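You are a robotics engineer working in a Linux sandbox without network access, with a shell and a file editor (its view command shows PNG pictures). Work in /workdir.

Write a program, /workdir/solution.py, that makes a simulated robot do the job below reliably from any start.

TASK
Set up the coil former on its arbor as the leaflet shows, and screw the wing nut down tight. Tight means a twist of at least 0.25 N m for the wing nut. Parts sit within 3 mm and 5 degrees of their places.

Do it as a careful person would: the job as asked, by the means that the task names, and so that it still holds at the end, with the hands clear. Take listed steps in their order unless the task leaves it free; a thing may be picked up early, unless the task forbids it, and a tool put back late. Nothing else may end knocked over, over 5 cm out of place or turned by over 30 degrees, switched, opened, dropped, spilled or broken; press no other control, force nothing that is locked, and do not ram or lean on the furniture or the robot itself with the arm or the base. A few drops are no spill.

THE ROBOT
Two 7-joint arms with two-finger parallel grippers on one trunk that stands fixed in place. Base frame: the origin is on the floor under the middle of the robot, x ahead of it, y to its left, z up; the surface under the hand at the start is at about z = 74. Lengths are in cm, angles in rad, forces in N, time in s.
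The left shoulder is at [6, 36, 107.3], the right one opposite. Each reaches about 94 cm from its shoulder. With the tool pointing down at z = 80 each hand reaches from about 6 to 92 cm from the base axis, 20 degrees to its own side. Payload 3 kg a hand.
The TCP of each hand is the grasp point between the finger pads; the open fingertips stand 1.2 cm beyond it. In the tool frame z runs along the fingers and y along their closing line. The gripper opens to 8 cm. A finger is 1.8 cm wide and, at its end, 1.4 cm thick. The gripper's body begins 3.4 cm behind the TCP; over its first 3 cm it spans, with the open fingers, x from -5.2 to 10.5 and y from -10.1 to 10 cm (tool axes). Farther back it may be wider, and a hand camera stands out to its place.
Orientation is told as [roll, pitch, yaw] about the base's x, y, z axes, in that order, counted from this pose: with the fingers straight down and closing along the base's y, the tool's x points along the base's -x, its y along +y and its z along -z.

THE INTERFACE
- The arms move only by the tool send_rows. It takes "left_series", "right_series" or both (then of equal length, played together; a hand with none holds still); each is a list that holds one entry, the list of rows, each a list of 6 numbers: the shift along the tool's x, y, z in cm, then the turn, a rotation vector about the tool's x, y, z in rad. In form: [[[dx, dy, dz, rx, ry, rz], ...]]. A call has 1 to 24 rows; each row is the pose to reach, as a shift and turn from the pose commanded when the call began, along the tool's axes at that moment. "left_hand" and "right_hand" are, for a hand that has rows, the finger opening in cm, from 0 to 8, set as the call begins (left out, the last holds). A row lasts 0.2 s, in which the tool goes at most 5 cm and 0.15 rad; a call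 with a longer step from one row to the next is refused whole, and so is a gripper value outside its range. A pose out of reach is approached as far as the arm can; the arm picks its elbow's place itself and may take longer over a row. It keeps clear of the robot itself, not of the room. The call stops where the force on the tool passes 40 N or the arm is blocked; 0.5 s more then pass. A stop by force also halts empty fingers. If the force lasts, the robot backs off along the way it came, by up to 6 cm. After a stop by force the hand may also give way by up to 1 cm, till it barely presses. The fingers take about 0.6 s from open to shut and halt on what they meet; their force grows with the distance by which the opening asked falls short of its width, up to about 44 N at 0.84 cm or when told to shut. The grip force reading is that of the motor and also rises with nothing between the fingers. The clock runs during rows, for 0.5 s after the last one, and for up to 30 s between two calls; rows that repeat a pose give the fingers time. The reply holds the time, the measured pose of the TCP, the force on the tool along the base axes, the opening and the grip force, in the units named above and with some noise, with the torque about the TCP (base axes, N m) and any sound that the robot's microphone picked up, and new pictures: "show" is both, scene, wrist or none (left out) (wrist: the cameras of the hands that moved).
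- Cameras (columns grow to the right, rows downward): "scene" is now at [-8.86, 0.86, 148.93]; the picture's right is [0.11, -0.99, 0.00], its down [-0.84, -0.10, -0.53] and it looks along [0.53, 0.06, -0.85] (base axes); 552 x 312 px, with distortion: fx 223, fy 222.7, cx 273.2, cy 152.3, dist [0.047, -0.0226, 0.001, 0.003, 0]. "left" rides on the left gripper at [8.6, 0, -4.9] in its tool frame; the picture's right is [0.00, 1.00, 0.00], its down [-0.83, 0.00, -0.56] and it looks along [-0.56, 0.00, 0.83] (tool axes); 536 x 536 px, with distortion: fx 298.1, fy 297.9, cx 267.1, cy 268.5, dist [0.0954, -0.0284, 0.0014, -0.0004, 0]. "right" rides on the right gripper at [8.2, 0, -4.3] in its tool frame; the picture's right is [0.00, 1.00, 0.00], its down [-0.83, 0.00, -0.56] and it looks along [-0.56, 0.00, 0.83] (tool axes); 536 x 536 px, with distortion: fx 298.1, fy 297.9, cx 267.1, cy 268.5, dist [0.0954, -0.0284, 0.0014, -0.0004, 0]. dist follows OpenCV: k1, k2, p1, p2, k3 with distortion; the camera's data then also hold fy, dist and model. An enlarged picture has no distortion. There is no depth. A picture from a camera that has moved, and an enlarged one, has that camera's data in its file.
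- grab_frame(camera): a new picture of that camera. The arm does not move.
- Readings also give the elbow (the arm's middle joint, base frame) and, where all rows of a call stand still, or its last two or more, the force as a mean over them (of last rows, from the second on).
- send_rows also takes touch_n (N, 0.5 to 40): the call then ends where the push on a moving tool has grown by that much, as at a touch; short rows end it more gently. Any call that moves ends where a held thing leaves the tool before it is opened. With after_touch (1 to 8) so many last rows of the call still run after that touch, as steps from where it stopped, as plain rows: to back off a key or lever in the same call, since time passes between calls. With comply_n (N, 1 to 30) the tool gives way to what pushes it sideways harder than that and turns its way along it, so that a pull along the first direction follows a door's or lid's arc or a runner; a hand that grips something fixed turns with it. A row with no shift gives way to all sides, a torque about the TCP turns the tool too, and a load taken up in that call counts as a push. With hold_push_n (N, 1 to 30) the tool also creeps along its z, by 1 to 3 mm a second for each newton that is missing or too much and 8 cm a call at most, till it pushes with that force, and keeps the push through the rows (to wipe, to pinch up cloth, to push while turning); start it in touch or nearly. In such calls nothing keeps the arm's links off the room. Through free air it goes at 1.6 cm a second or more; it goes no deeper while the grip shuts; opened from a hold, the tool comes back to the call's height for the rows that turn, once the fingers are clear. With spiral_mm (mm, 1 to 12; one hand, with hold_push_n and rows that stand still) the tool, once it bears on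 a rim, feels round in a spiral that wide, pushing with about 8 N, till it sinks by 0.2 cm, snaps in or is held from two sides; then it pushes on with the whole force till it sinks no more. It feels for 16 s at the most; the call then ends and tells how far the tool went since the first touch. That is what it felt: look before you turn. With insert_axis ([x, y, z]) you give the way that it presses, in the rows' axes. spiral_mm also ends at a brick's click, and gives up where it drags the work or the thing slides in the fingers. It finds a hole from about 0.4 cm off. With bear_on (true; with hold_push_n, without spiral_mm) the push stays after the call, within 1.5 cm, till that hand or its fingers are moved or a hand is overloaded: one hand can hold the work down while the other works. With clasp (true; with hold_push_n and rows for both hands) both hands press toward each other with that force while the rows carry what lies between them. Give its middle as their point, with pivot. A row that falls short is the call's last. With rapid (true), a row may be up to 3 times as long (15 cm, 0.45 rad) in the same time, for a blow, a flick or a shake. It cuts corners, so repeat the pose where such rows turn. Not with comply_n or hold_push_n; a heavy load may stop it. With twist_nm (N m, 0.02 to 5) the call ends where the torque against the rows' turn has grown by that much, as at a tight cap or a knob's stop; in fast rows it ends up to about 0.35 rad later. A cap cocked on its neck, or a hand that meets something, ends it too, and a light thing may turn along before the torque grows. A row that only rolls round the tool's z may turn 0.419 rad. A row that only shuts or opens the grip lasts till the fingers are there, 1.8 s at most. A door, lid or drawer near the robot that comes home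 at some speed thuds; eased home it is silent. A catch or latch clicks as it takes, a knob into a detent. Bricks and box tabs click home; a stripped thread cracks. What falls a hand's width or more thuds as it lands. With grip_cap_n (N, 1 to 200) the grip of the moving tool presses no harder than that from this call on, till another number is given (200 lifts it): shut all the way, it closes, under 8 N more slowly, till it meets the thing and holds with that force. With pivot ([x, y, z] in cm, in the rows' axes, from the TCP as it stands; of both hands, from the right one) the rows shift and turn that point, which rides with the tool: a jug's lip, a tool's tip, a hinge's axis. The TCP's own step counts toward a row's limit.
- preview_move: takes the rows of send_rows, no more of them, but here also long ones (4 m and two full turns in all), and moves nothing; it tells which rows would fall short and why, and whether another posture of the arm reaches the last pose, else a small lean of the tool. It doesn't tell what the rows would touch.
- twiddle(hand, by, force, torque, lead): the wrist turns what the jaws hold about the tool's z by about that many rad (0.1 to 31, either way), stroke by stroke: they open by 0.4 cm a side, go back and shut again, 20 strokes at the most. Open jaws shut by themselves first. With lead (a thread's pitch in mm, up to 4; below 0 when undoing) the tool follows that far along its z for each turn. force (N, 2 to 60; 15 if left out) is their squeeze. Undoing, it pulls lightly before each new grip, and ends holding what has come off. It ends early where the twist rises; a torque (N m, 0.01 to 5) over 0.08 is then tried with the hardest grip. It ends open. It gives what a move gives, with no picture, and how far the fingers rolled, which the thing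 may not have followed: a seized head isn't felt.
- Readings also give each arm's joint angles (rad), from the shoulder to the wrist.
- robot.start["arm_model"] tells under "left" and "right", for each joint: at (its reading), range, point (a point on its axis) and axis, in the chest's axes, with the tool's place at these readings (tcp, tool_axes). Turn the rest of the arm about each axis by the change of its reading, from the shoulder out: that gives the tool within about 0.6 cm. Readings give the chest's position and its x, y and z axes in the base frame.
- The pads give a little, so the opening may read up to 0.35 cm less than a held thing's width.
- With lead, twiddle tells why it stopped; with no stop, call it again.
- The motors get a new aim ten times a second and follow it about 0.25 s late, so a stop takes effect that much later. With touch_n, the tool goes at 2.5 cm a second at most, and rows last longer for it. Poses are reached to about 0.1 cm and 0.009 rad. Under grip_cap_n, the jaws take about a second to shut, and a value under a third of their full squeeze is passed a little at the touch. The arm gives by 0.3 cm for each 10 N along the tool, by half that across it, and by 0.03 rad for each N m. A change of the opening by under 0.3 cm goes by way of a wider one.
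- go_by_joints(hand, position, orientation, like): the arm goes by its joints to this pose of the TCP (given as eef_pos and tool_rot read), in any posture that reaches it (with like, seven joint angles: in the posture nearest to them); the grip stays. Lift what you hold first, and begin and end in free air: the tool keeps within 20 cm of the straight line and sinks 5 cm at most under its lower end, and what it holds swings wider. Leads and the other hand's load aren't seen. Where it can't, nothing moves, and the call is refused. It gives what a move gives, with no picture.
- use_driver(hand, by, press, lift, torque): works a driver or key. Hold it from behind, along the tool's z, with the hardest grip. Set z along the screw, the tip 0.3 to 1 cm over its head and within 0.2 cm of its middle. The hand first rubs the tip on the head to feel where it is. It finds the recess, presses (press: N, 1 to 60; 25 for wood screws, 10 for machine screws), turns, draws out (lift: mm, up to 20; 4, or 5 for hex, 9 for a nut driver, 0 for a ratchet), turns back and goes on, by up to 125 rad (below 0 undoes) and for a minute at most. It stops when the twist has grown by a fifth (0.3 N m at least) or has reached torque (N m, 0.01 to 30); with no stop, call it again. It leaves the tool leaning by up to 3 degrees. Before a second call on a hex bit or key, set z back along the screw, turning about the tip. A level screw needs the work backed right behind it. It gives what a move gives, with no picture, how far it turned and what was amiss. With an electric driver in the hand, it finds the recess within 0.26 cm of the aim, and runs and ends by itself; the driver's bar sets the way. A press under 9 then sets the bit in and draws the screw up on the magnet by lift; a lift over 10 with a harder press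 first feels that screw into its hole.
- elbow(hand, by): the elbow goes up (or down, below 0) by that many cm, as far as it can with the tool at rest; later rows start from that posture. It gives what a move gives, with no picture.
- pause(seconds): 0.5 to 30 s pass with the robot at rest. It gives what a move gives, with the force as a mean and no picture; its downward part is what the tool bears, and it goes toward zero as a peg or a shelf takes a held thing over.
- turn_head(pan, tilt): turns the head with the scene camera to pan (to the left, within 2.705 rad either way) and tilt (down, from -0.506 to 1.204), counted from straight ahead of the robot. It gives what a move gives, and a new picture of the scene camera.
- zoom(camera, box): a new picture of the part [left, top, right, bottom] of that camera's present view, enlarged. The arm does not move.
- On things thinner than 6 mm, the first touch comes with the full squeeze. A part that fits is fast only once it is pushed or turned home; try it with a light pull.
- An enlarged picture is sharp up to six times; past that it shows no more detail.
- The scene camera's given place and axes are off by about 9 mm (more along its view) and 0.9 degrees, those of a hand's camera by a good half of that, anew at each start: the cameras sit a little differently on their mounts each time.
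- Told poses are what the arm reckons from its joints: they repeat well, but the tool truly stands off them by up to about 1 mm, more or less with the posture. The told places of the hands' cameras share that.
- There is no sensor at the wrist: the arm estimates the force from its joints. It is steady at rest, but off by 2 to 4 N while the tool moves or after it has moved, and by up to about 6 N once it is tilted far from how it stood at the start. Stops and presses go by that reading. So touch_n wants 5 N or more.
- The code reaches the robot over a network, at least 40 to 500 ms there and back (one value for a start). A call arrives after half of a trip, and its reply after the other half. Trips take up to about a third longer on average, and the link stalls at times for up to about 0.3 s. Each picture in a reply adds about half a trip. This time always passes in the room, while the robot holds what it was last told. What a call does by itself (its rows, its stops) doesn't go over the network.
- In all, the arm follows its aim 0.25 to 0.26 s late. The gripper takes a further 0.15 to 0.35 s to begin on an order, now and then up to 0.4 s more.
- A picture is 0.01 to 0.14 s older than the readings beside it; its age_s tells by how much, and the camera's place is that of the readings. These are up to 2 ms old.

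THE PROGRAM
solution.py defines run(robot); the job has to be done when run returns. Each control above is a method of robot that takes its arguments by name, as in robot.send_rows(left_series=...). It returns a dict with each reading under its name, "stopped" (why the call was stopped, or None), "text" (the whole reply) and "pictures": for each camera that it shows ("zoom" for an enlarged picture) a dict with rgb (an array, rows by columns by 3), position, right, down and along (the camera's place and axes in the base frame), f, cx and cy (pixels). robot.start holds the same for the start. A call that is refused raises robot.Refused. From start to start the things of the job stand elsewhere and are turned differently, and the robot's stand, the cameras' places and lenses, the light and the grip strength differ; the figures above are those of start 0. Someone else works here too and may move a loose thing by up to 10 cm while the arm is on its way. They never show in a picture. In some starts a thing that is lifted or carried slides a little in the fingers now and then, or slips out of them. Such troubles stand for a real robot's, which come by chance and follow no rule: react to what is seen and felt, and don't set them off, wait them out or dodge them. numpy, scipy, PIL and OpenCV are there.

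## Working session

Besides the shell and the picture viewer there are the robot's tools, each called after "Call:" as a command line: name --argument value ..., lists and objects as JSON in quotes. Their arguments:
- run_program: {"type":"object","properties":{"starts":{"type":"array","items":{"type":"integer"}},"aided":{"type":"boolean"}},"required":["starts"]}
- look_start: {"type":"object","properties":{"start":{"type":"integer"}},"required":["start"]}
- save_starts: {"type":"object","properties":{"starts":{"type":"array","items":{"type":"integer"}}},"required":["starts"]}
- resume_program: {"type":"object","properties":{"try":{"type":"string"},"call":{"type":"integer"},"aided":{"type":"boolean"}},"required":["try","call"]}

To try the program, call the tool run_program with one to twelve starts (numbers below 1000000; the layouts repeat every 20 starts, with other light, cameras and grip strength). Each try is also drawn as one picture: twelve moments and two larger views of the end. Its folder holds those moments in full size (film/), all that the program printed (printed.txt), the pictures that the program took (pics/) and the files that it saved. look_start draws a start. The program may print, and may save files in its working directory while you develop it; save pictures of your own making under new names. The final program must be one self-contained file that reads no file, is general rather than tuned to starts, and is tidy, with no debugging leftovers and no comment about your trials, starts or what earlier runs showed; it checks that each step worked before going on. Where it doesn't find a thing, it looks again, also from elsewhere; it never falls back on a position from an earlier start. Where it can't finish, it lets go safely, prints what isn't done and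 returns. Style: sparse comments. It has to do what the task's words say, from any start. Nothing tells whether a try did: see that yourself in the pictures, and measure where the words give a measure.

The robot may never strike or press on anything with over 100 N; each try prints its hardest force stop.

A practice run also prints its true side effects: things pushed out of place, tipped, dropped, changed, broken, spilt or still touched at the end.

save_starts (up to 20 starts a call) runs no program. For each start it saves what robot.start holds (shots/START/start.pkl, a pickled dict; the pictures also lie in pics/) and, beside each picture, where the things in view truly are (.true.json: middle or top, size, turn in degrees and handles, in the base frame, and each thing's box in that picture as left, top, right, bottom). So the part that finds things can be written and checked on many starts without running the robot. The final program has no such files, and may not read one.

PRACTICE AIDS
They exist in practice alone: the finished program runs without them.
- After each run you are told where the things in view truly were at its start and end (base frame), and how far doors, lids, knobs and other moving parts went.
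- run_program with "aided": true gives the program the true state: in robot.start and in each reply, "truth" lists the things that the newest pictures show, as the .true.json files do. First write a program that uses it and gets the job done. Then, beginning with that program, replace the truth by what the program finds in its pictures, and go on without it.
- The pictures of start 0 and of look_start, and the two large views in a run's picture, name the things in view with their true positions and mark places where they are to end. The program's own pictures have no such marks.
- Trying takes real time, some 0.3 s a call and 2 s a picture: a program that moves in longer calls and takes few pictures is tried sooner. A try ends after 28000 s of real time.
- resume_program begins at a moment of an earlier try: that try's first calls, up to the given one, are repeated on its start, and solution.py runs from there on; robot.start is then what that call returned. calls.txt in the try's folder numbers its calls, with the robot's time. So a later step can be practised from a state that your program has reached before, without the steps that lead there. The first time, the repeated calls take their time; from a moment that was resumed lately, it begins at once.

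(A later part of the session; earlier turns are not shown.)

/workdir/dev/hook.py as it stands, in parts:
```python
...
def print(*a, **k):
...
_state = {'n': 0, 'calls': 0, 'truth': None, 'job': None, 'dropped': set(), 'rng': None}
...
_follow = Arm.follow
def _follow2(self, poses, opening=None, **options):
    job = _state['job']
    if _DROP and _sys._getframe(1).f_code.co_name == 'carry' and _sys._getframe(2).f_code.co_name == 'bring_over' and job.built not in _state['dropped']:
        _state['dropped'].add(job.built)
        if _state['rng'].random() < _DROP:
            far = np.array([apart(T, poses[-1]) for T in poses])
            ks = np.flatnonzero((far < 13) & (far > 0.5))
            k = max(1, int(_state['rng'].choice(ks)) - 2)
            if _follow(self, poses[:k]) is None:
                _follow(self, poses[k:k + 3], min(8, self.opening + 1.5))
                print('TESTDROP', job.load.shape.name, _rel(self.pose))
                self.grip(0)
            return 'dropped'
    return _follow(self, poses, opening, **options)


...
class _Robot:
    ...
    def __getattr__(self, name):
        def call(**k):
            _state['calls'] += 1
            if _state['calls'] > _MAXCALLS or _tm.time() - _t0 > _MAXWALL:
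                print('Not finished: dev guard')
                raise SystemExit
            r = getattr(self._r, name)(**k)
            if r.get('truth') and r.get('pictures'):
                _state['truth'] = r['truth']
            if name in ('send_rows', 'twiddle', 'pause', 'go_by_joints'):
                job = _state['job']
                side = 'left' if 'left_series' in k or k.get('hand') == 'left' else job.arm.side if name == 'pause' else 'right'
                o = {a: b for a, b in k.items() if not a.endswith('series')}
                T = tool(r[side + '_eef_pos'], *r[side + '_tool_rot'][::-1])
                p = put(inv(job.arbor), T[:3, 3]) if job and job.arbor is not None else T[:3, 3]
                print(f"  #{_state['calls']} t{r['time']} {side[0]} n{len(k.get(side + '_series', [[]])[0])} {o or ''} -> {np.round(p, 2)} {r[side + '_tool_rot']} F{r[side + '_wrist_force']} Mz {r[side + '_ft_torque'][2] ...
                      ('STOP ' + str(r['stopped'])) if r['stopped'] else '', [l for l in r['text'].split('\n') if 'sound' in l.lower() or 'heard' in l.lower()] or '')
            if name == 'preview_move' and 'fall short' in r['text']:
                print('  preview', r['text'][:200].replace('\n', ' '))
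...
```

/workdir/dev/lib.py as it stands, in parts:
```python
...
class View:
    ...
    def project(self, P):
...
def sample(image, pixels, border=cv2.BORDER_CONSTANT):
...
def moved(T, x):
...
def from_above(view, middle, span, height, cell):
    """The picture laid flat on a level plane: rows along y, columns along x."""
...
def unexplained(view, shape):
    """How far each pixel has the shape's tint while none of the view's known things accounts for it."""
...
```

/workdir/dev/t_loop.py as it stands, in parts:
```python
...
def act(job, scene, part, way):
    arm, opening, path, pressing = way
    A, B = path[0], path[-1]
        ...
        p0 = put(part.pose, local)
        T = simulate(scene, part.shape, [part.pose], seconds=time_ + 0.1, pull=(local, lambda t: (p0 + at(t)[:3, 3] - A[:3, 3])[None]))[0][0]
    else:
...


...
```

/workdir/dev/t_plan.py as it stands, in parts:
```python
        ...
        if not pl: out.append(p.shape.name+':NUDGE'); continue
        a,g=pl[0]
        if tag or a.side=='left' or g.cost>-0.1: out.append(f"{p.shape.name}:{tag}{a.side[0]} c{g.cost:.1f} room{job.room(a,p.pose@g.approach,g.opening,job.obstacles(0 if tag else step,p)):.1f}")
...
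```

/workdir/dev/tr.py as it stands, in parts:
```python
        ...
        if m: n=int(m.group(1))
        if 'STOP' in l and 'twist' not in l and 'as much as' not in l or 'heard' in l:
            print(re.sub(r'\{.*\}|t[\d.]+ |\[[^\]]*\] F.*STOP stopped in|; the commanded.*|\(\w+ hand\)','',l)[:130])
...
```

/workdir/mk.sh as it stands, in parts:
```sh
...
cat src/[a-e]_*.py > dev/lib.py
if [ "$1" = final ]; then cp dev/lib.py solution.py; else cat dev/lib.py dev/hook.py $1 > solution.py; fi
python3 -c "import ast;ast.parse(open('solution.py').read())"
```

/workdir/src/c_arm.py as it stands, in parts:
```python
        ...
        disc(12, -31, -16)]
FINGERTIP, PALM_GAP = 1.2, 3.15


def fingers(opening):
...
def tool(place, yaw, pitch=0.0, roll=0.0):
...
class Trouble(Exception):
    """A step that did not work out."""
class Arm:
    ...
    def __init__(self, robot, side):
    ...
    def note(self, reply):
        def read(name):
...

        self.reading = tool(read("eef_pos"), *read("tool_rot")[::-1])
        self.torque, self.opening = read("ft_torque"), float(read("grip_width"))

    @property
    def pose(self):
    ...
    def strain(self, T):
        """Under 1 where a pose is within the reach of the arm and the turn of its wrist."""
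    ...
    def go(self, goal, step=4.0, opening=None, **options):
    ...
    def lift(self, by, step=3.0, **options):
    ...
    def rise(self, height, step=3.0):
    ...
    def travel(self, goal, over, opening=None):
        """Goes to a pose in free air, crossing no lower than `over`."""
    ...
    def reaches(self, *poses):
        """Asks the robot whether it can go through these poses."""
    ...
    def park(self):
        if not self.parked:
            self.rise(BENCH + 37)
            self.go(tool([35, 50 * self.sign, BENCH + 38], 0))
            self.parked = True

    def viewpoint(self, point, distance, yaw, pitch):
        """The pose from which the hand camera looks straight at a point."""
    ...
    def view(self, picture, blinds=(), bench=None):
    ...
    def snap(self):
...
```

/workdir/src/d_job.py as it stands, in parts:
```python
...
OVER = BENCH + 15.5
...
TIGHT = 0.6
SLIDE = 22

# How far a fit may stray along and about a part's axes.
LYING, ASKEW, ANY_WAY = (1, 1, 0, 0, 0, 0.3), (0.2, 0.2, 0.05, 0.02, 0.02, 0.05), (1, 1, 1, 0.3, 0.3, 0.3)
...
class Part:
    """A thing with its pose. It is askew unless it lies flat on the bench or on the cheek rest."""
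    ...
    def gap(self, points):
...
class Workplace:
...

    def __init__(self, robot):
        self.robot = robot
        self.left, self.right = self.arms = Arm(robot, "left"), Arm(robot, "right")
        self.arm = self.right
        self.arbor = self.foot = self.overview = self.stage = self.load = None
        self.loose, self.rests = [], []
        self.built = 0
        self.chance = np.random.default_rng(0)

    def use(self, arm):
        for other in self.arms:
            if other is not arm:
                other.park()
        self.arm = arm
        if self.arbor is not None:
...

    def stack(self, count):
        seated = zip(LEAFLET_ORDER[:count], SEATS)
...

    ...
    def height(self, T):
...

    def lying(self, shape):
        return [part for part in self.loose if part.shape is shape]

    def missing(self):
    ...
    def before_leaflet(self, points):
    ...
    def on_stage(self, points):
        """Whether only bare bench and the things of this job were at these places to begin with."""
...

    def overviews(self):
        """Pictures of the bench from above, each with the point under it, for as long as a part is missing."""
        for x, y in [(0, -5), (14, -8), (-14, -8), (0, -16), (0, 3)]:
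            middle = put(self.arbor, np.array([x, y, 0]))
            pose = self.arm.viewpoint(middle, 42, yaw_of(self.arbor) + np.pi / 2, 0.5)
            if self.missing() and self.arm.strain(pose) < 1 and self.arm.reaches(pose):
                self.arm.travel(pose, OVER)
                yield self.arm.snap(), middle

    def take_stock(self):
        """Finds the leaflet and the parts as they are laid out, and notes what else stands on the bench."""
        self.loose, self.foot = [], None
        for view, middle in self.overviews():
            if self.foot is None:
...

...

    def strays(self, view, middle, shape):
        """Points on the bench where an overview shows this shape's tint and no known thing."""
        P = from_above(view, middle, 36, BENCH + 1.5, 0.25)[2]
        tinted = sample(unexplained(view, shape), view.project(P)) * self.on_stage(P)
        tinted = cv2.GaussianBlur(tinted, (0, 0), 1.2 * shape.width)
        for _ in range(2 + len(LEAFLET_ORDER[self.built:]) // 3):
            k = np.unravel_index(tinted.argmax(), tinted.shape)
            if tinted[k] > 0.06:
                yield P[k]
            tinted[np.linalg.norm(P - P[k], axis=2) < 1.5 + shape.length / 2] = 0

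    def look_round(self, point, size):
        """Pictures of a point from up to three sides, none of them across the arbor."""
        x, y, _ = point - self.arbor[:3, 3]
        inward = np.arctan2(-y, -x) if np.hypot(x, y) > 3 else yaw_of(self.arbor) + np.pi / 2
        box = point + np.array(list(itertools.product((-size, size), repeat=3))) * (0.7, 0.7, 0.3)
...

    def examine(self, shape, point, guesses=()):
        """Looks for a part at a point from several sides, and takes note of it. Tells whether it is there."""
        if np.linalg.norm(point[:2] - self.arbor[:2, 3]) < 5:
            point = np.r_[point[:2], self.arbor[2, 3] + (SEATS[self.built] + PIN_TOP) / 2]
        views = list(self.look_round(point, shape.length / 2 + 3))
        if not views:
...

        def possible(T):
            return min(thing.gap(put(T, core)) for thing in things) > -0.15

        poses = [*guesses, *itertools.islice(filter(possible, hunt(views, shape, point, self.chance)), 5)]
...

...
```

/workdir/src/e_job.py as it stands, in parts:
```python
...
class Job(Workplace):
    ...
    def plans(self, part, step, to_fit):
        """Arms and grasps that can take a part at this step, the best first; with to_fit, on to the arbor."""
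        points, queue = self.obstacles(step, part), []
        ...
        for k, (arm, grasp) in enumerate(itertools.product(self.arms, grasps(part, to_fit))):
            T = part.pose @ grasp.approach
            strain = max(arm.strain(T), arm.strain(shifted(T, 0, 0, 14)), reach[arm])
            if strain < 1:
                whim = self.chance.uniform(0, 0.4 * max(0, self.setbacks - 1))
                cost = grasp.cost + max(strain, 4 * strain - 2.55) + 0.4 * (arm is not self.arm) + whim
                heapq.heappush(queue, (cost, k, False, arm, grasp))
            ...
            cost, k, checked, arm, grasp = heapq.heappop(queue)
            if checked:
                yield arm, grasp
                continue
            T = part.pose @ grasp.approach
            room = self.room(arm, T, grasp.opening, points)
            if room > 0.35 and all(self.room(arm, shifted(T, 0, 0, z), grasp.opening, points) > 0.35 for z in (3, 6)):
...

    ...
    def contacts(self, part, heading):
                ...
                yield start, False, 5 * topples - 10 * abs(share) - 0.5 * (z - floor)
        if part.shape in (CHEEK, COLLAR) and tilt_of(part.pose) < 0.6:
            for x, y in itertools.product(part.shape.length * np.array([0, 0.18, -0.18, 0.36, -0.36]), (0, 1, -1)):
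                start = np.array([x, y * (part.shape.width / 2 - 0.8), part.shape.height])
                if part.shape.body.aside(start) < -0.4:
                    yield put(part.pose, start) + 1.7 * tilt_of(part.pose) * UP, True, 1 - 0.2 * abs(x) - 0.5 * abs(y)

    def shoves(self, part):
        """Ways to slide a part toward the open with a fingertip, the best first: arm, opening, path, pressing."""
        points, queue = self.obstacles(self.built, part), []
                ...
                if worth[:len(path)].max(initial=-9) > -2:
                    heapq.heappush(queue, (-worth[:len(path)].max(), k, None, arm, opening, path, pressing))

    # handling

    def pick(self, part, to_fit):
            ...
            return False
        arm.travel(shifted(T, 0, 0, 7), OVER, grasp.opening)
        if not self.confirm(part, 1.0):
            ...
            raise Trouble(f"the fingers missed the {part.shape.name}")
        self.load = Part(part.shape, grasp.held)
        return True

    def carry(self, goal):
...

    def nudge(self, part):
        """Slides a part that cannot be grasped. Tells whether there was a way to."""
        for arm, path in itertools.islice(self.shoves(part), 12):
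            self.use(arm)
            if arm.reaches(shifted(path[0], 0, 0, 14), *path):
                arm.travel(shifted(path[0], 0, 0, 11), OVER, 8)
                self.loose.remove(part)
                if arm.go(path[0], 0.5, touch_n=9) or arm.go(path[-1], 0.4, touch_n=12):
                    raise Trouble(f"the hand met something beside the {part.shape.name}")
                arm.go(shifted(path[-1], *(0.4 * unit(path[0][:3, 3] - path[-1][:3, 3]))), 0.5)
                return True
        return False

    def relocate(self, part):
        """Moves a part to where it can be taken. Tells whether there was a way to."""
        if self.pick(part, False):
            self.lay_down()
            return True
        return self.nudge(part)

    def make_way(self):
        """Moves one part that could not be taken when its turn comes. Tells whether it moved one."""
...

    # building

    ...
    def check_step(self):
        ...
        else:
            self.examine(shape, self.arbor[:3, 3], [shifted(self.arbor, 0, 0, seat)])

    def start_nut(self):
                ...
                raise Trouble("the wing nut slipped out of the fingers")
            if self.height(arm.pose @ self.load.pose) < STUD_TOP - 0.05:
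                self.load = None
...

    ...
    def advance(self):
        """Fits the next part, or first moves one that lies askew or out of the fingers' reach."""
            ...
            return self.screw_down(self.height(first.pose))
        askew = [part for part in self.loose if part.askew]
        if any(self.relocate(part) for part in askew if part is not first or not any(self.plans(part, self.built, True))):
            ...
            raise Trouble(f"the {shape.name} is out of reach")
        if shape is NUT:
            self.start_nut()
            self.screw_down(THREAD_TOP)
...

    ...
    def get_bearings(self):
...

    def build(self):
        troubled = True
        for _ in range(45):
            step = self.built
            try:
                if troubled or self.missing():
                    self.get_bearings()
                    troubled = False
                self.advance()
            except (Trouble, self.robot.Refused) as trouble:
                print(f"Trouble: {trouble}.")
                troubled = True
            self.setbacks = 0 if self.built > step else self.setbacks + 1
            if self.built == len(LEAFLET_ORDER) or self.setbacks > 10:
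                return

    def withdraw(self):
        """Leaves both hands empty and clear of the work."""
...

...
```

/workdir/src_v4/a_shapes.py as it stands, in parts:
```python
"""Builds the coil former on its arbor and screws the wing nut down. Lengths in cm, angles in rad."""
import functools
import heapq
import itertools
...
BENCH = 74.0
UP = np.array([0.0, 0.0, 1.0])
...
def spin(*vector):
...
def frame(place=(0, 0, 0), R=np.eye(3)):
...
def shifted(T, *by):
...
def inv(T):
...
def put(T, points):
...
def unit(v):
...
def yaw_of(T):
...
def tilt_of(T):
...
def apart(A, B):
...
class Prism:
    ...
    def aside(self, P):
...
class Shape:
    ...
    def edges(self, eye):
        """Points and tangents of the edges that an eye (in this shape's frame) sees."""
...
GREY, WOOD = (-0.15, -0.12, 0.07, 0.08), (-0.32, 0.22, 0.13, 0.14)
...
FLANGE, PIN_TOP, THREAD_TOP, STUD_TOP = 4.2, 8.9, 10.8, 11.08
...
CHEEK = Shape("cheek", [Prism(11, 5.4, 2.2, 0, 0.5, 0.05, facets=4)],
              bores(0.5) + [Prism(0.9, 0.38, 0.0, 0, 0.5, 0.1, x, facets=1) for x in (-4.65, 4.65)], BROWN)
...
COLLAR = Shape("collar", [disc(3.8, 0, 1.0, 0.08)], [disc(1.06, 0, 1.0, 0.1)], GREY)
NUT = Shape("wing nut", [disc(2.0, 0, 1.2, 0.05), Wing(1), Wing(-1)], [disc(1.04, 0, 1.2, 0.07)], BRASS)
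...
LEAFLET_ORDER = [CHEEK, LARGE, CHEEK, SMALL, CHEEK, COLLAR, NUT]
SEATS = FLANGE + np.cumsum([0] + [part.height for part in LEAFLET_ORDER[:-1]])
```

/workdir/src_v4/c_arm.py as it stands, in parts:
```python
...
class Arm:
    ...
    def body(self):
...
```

```bash
cd /workdir && python3 - <<'EOF'
def edit(p, *pairs):
    s=open(p).read()
    for a,b in pairs:
        assert s.count(a)==1,(p,a,s.count(a))
        s=s.replace(a,b)
    open(p,'w').write(s)
def between(p,a,b,new):
    s=open(p).read(); i=s.index(a); j=s.index(b,i)
    open(p,'w').write(s[:i]+new+s[j:])

edit('src/c_arm.py',
('FINGERTIP, PALM_GAP = 1.2, 3.15\n','FINGERTIP, PALM_GAP = 1.2, 3.15\nAT_EASE = [-0.46, -0.76, 0.0, 2.62, 0.0, 1.28, -0.46]\n'),
('''        self.torque, self.opening = read("ft_torque"), float(read("grip_width"))
''','''        self.torque, self.opening = read("ft_torque"), float(read("grip_width"))
        self.wound = abs(read("joint angles")[2]) > 1.2
'''),
('''        if not self.parked:
            self.rise(BENCH + 37)
            self.go(tool([35, 50 * self.sign, BENCH + 38], 0))
            self.parked = True
''','''        """Draws the hand aside, and unwinds an arm whose shoulder has wound itself up."""
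        if not self.parked:
            place = [35.0, 50.0 * self.sign, BENCH + 38]
            self.rise(BENCH + 37)
            self.go(tool(place, 0))
            if self.wound and self.pose[2, 3] > BENCH + 33:
                with contextlib.suppress(self.robot.Refused):
                    self.note(self.robot.go_by_joints(hand=self.side, position=place, orientation=[0, 0, 0], like=AT_EASE))
            self.parked = True
'''))
edit('src/a_shapes.py',('import functools\n','import contextlib\nimport functools\n'))

edit('src/d_job.py',
('''            if other is not arm:
                other.park()
''','''            if other is not arm or other.wound:
                other.park()
'''),
('''        self.built = 0
''','''        self.built = self.setbacks = 0
'''),
('''    def lying(self, shape):''','''    def stack_top(self):
        return self.arbor[:3, 3] + (SEATS[self.built] + STUD_TOP) / 2 * UP

    def lying(self, shape):'''),
('''        if np.linalg.norm(point[:2] - self.arbor[:2, 3]) < 5:
            point = np.r_[point[:2], self.arbor[2, 3] + (SEATS[self.built] + PIN_TOP) / 2]
''',''),
('''            return min(thing.gap(put(T, core)) for thing in things) > -0.15
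''','''            return (min(thing.gap(put(T, core)) for thing in things) > -0.15 and self.before_leaflet(put(T, core)) > -0.5
                    and sum(view.edges(shape, T)[2] for view in views) > 0.7)
'''))
between('src/d_job.py','    def overviews(self):','    def take_stock','''    def overviews(self):
        """Pictures of the bench from above, each with the point under it, for as long as a part is missing."""
        for x, y in [(0, -5), (14, -8), (-14, -8), (0, -16), (0, 3)]:
            dx, dy, turn = self.chance.uniform(-1, 1, 3) * (4, 4, 0.7) * (self.setbacks > 2)
            middle = put(self.arbor, np.array([x + dx, y + dy, 0]))
            for arm in sorted(self.arms, key=lambda arm: arm is not self.arm):
                pose = arm.viewpoint(middle, 42, yaw_of(self.arbor) + np.pi / 2 + turn, 0.5)
                if self.missing() and arm.strain(pose) < 1 and self.able(arm, pose):
                    arm.travel(pose, OVER)
                    yield arm.snap(), middle
                    break

''')
between('src/d_job.py','    def strays(self','    def look_round','''    def strays(self, view, middle, shape):
        """Points where an overview shows this shape's tint and no known thing; lastly the top of the stack."""
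        P = from_above(view, middle, 36, BENCH + 1.5, 0.25)[2]
        near = put(inv(self.arbor), P)
        prior = self.on_stage(P) / (1 + (np.linalg.norm(near, axis=2) / 30) ** 2)
        P[CHEEK.body.aside(near) < 0, 2] = self.stack_top()[2]
        tinted = cv2.GaussianBlur(sample(unexplained(view, shape), view.project(P)) * prior, (0, 0), 1.2 * shape.width)
        for _ in range(2 + len(LEAFLET_ORDER[self.built:]) // 3):
            k = np.unravel_index(tinted.argmax(), tinted.shape)
            if tinted[k] > 0.05:
                yield P[k]
            tinted[np.linalg.norm(P - P[k], axis=2) < 1.5 + shape.length / 2] = 0
        yield self.stack_top()

''')
edit('src/d_job.py',
('''    def stack(self, count):''','''    def able(self, arm, *poses):
        self.use(arm)
        return arm.reaches(*poses)

    def stack(self, count):'''))

edit('src/e_job.py',
('''    def __init__(self, robot):
        super().__init__(robot)
        self.setbacks = 0

    # planning
''','''    """The steps of the job, and the ways to get a part back that has slipped or been moved."""

    # planning
'''),
('''        """Arms and grasps that can take a part at this step, the best first; with to_fit, on to the arbor."""''',
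 '''        """Ways to take a part at this step (with to_fit, on to the arbor), the best first: arm, path, grasp."""'''),
('whim = self.chance.uniform(0, 0.4 * max(0, self.setbacks - 1))','whim = self.chance.uniform(0, 0.4 * np.clip(self.setbacks - 1, 0, 4))'),
('''            if checked:
                yield arm, grasp
                continue
            T = part.pose @ grasp.approach
''','''            T = part.pose @ grasp.approach
            if checked:
                yield arm, [T], grasp
                continue
'''),
('arm, opening, path, pressing."""','arm, path, opening, pressing."""'),
('None, arm, opening, path, pressing))','None, arm, path, opening, pressing))'),
('''        if part.shape in (CHEEK, COLLAR) and tilt_of(part.pose) < 0.6:
''','''        if part.shape is not NUT and tilt_of(part.pose) < 0.6:
            merit = -4 if part.shape.tint is WOOD else 1
'''),
('True, 1 - 0.2 * abs(x)','True, merit - 0.2 * abs(x)'),
('< STUD_TOP - 0.05:','< STUD_TOP:'),
('self.examine(shape, self.arbor[:3, 3], [shifted','self.examine(shape, self.stack_top(), [shifted'))
between('src/e_job.py','    # handling','        arm.travel(shifted(T, 0, 0, 7)','''    def feasible(self, ways):
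        """The first way that its arm can follow, or None. An arm that keeps falling short is passed over."""
        misses = []
        for arm, path, *rest in itertools.islice(ways, 200):
            if misses.count(arm) < 5:
                if self.able(arm, shifted(path[0], 0, 0, 14), path[0], path[-1]):
                    return arm, path, *rest
                misses.append(arm)

    def way_out(self, part):
        """The shift that takes a part out from under the stack."""
        points = np.vstack([thing.points for thing in self.stack(self.built)])
        away = unit((part.middle - self.arbor[:3, 3]) * (1, 1, 0)) * (part.middle[2] < BENCH + FLANGE)
        for out in range(6):
            if all(part.gap(points - out * away - z * UP) > -0.1 for z in np.arange(0.8, 9, 0.4)):
                break
        return out * away

    # handling

    def pick(self, part, to_fit):
        """Takes a part. Tells whether there was a way to."""
        way = self.feasible(self.plans(part, self.built, to_fit))
        if way is None:
            return False
        arm, (T,), grasp = way
''')
edit('src/e_job.py',
('''        self.load = Part(part.shape, grasp.held)
        return True
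''','''        self.load, out = Part(part.shape, grasp.held), self.way_out(part)
        if out.any():
            arm.go(shifted(arm.pose, *(out + 0.2 * UP)), 0.5, touch_n=15)
        return True
'''))
between('src/e_job.py','    def nudge(self','    def relocate','''    def nudge(self, part):
        """Slides a part that cannot be grasped. Tells whether there was a way to."""
        way = self.feasible(self.shoves(part))
        if way is None:
            return False
        arm, path, opening, pressing = way
        shift = path[-1][:3, 3] - path[0][:3, 3]
        arm.travel(shifted(path[0], 0, 0, 11), OVER, opening)
        self.loose.remove(part)
        if arm.go(shifted(path[0], 0, 0, 1.0 * pressing), 0.5, touch_n=9):
            raise Trouble(f"the hand met something by the {part.shape.name}")
        if pressing:
            arm.lift(-2.2, 0.25, touch_n=7)
            arm.go(shifted(arm.pose, *shift), 0.46, hold_push_n=6, insert_axis=(-arm.pose[2, :3]).tolist())
        else:
            arm.go(path[-1], 0.46, touch_n=12)
            arm.go(shifted(arm.pose, *(-0.4 * unit(shift))), 0.5)
        arm.rise(OVER, 2.0)
        return True

''')
between('src/e_job.py','    def make_way(self','    # building','''    def in_the_way(self, due):
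        """The parts to move before the one that is due: those askew, then those that the fingers could not get at."""
        for part in sorted(self.loose, key=lambda part: (not part.askew, -part.middle[2] * part.askew)):
            step = LEAFLET_ORDER.index(part.shape, self.built)
            if part.askew and part is not due:
                yield part
            elif (part.askew or self.height(part.pose) < 1) and not any(self.plans(part, step, True)):
                yield part
            elif part.askew:
                return

''')
between('src/e_job.py','        askew = [part for part in self.loose if part.askew]','        if shape is NUT:\n            self.start_nut','''        if any(self.relocate(part) for part in self.in_the_way(first)):
            return
        if not any(self.pick(part, True) for part in ([first] if first.askew else parts)):
            near = sorted(self.loose, key=lambda part: apart(part.pose, first.pose))
            if any(self.relocate(part) for part in near[:3] if apart(part.pose, first.pose) < 12):
                return
            raise Trouble(f"the {shape.name} is out of reach")
''')
between('src/e_job.py','    def build(self):','    def withdraw','''    def build(self):
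        troubled = True
        while self.built < len(LEAFLET_ORDER) and self.setbacks < PATIENCE:
            step = self.built
            try:
                if troubled or self.missing():
                    self.get_bearings()
                    troubled = False
                if self.built == step:
                    self.advance()
            except (Trouble, self.robot.Refused) as trouble:
                print(f"Trouble: {trouble}.")
                self.setbacks += troubled
                troubled = True
            self.setbacks = 0 if self.built > step else self.setbacks + 1

''')
edit('src/d_job.py',('SLIDE = 22\n','SLIDE = 22\nPATIENCE = 16\n'))
s=open('dev/t_loop.py').read()
s=s.replace("arm, opening, path, pressing = way","arm, path, opening, pressing = way").replace("way[2][","way[1][")
s=s.replace("(p0 + at(t)[:3, 3] - A[:3, 3])[None]","(p0 + (at(t)[:3, 3] - A[:3, 3]) * (0.3 if part.shape.tint is WOOD else 1))[None]")
open('dev/t_loop.py','w').write(s)
s=open('dev/hook.py').read()
s=s.replace("""g{r[side + '_gripper_force']}",""","""g{r[side + '_gripper_force']} q3 {r[side + '_joint angles'][2]:.1f}" + (' UNWIND' if name == 'go_by_joints' else ''),""")
s=s.replace("""            ks = np.flatnonzero((far < 13) & (far > 0.5))
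            k = max(1, int(_state['rng'].choice(ks)) - 2)
            if _follow(self, poses[:k]) is None:
                _follow(self, poses[k:k + 3], min(8, self.opening + 1.5))
""","""            ks = np.flatnonzero((far < 11) & (far > 0.5))
            k = max(1, int(_state['rng'].choice(ks)) - 2) if len(ks) and _state['rng'].random() < 0.6 else len(poses) - 1
            if k == len(poses) - 1:
                poses = poses[:-1] + [shifted(poses[-1], *_state['rng'].normal(0, 0.3, 2), 0) @ frame(R=spin(0, _state['rng'].normal(0, 0.1), 0))] * 2
                k += 1
            if _follow(self, poses[:k]) is None:
                _follow(self, poses[k:k + 3], min(8, self.opening + 1.5))
""")
open('dev/hook.py','w').write(s)
s=open('dev/tr.py').read()
s=s.replace("or 'heard' in l:","or 'heard' in l or 'UNWIND' in l:")
open('dev/tr.py','w').write(s)
s=open('dev/t_plan.py').read().replace("a,g=pl[0]","a,_,g=pl[0]")
open('dev/t_plan.py','w').write(s)
EOF
./mk.sh; export OMP_NUM_THREADS=1; (timeout 500 python3 dev/t_loop.py 1 0 $(cat /tmp/A /tmp/B) > /tmp/m0.txt 2>&1 & python3 dev/t_plan.py; wait); tail -7 /tmp/m0.txt
```

```text
0 7 0.4s ['large block:l c-0.2 room4.0', 'collar:MOVE r c0.6 room0.8']
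1 7 0.1s ['cheek:l c-0.7 room1.2', 'cheek:l c-0.1 room0.5']
2 7 0.1s ['wing nut:MOVE r c-0.3 room1.6']
3 7 0.1s ['cheek:l c-0.7 room0.8']
4 7 0.1s ['wing nut:l c-0.4 room1.7']
5 7 0.1s ['small block:r c0.7 room0.6', 'wing nut:r c0.4 room0.9']
6 7 0.1s ['large block:r c0.4 room0.6', 'small block:r c0.7 room0.8', 'cheek:l c-0.1 room0.5']
7 7 0.1s ['small block:r c0.4 room1.1']
8 7 0.3s ['cheek:l c-0.7 room1.2', 'collar:MOVE r c-0.2 room1.3']
9 7 0.2s ['large block:r c0.7 room0.5', 'collar:l c-0.3 room1.7', 'wing nut:NUDGE']
10 7 0.1s ['cheek:l c-0.7 room1.2', 'cheek:l c-0.7 room1.2']
11 7 0.1s []
12 7 0.1s ['cheek:l c-0.7 room1.3']
13 7 0.1s ['large block:r c0.1 room1.0', 'cheek:l c-0.7 room1.2', 'cheek:l c-0.7 room1.2']
14 7 0.4s ['collar:MOVE r c-0.2 room0.5', 'wing nut:r c0.1 room0.6']
15 7 0.1s ['cheek:l c-0.7 room1.2', 'cheek:l c-0.7 room1.2']
16 7 0.1s ['small block:NUDGE']
17 7 0.1s ['cheek:l c-0.7 room1.3', 'wing nut:l c-0.4 room0.8']
18 7 0.1s ['cheek:l c-0.7 room1.3', 'cheek:l c-0.7 room1.3', 'cheek:l c-0.7 room0.9']
19 7 0.1s ['collar:r c0.5 room1.4', 'wing nut:MOVE r c-0.3 room1.8']
2156 19 1 large block loop (-2.9,6.2,1.4 yaw 0.2 ex -0.04 ey 0.26) push[10,0] (3.8,6.0,0.8 yaw 0.3 ex 0.00 ey 0.00) push[7,0] (3.8,6.0,0.8 yaw 0.3 ex 0.00 ey 0.00) push[5,0] (3.8,6.0,0.8 yaw 0.2 ex 0.00 ey 0.00)
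collar {'ok1': 5, 'stuck': 2}
cheek {'ok2': 2, 'ok3': 2, 'ok4': 3, 'ok6': 2, 'stuck': 3}
small block {'ok1': 1, 'ok2': 1, 'ok3': 1, 'ok6': 1, 'stuck': 8}
wing nut {'ok0': 1, 'ok1': 1, 'ok2': 1, 'ok4': 1, 'stuck': 6}
large block {'loop': 1, 'ok3': 1, 'stuck': 9}
208.58745741844177
```

```bash
cd /workdir && ls && wc -l src/*.py dev/hook.py dev/drop.py && cat mk.sh && cat dev/drop.py
```

```text
dev
mk.sh
pics
runs
shots
solution.py
src
src_v3
src_v4
start0
  242 src/a_shapes.py
  374 src/b_vision.py
  208 src/c_arm.py
  367 src/d_job.py
  424 src/e_job.py
  208 dev/hook.py
    1 dev/drop.py
 1824 total
#!/bin/bash
cd /workdir
cat src/[a-e]_*.py > dev/lib.py
if [ "$1" = final ]; then cp dev/lib.py solution.py; else cat dev/lib.py dev/hook.py $1 > solution.py; fi
python3 -c "import ast;ast.parse(open('solution.py').read())"
_DROP = 0.8
```

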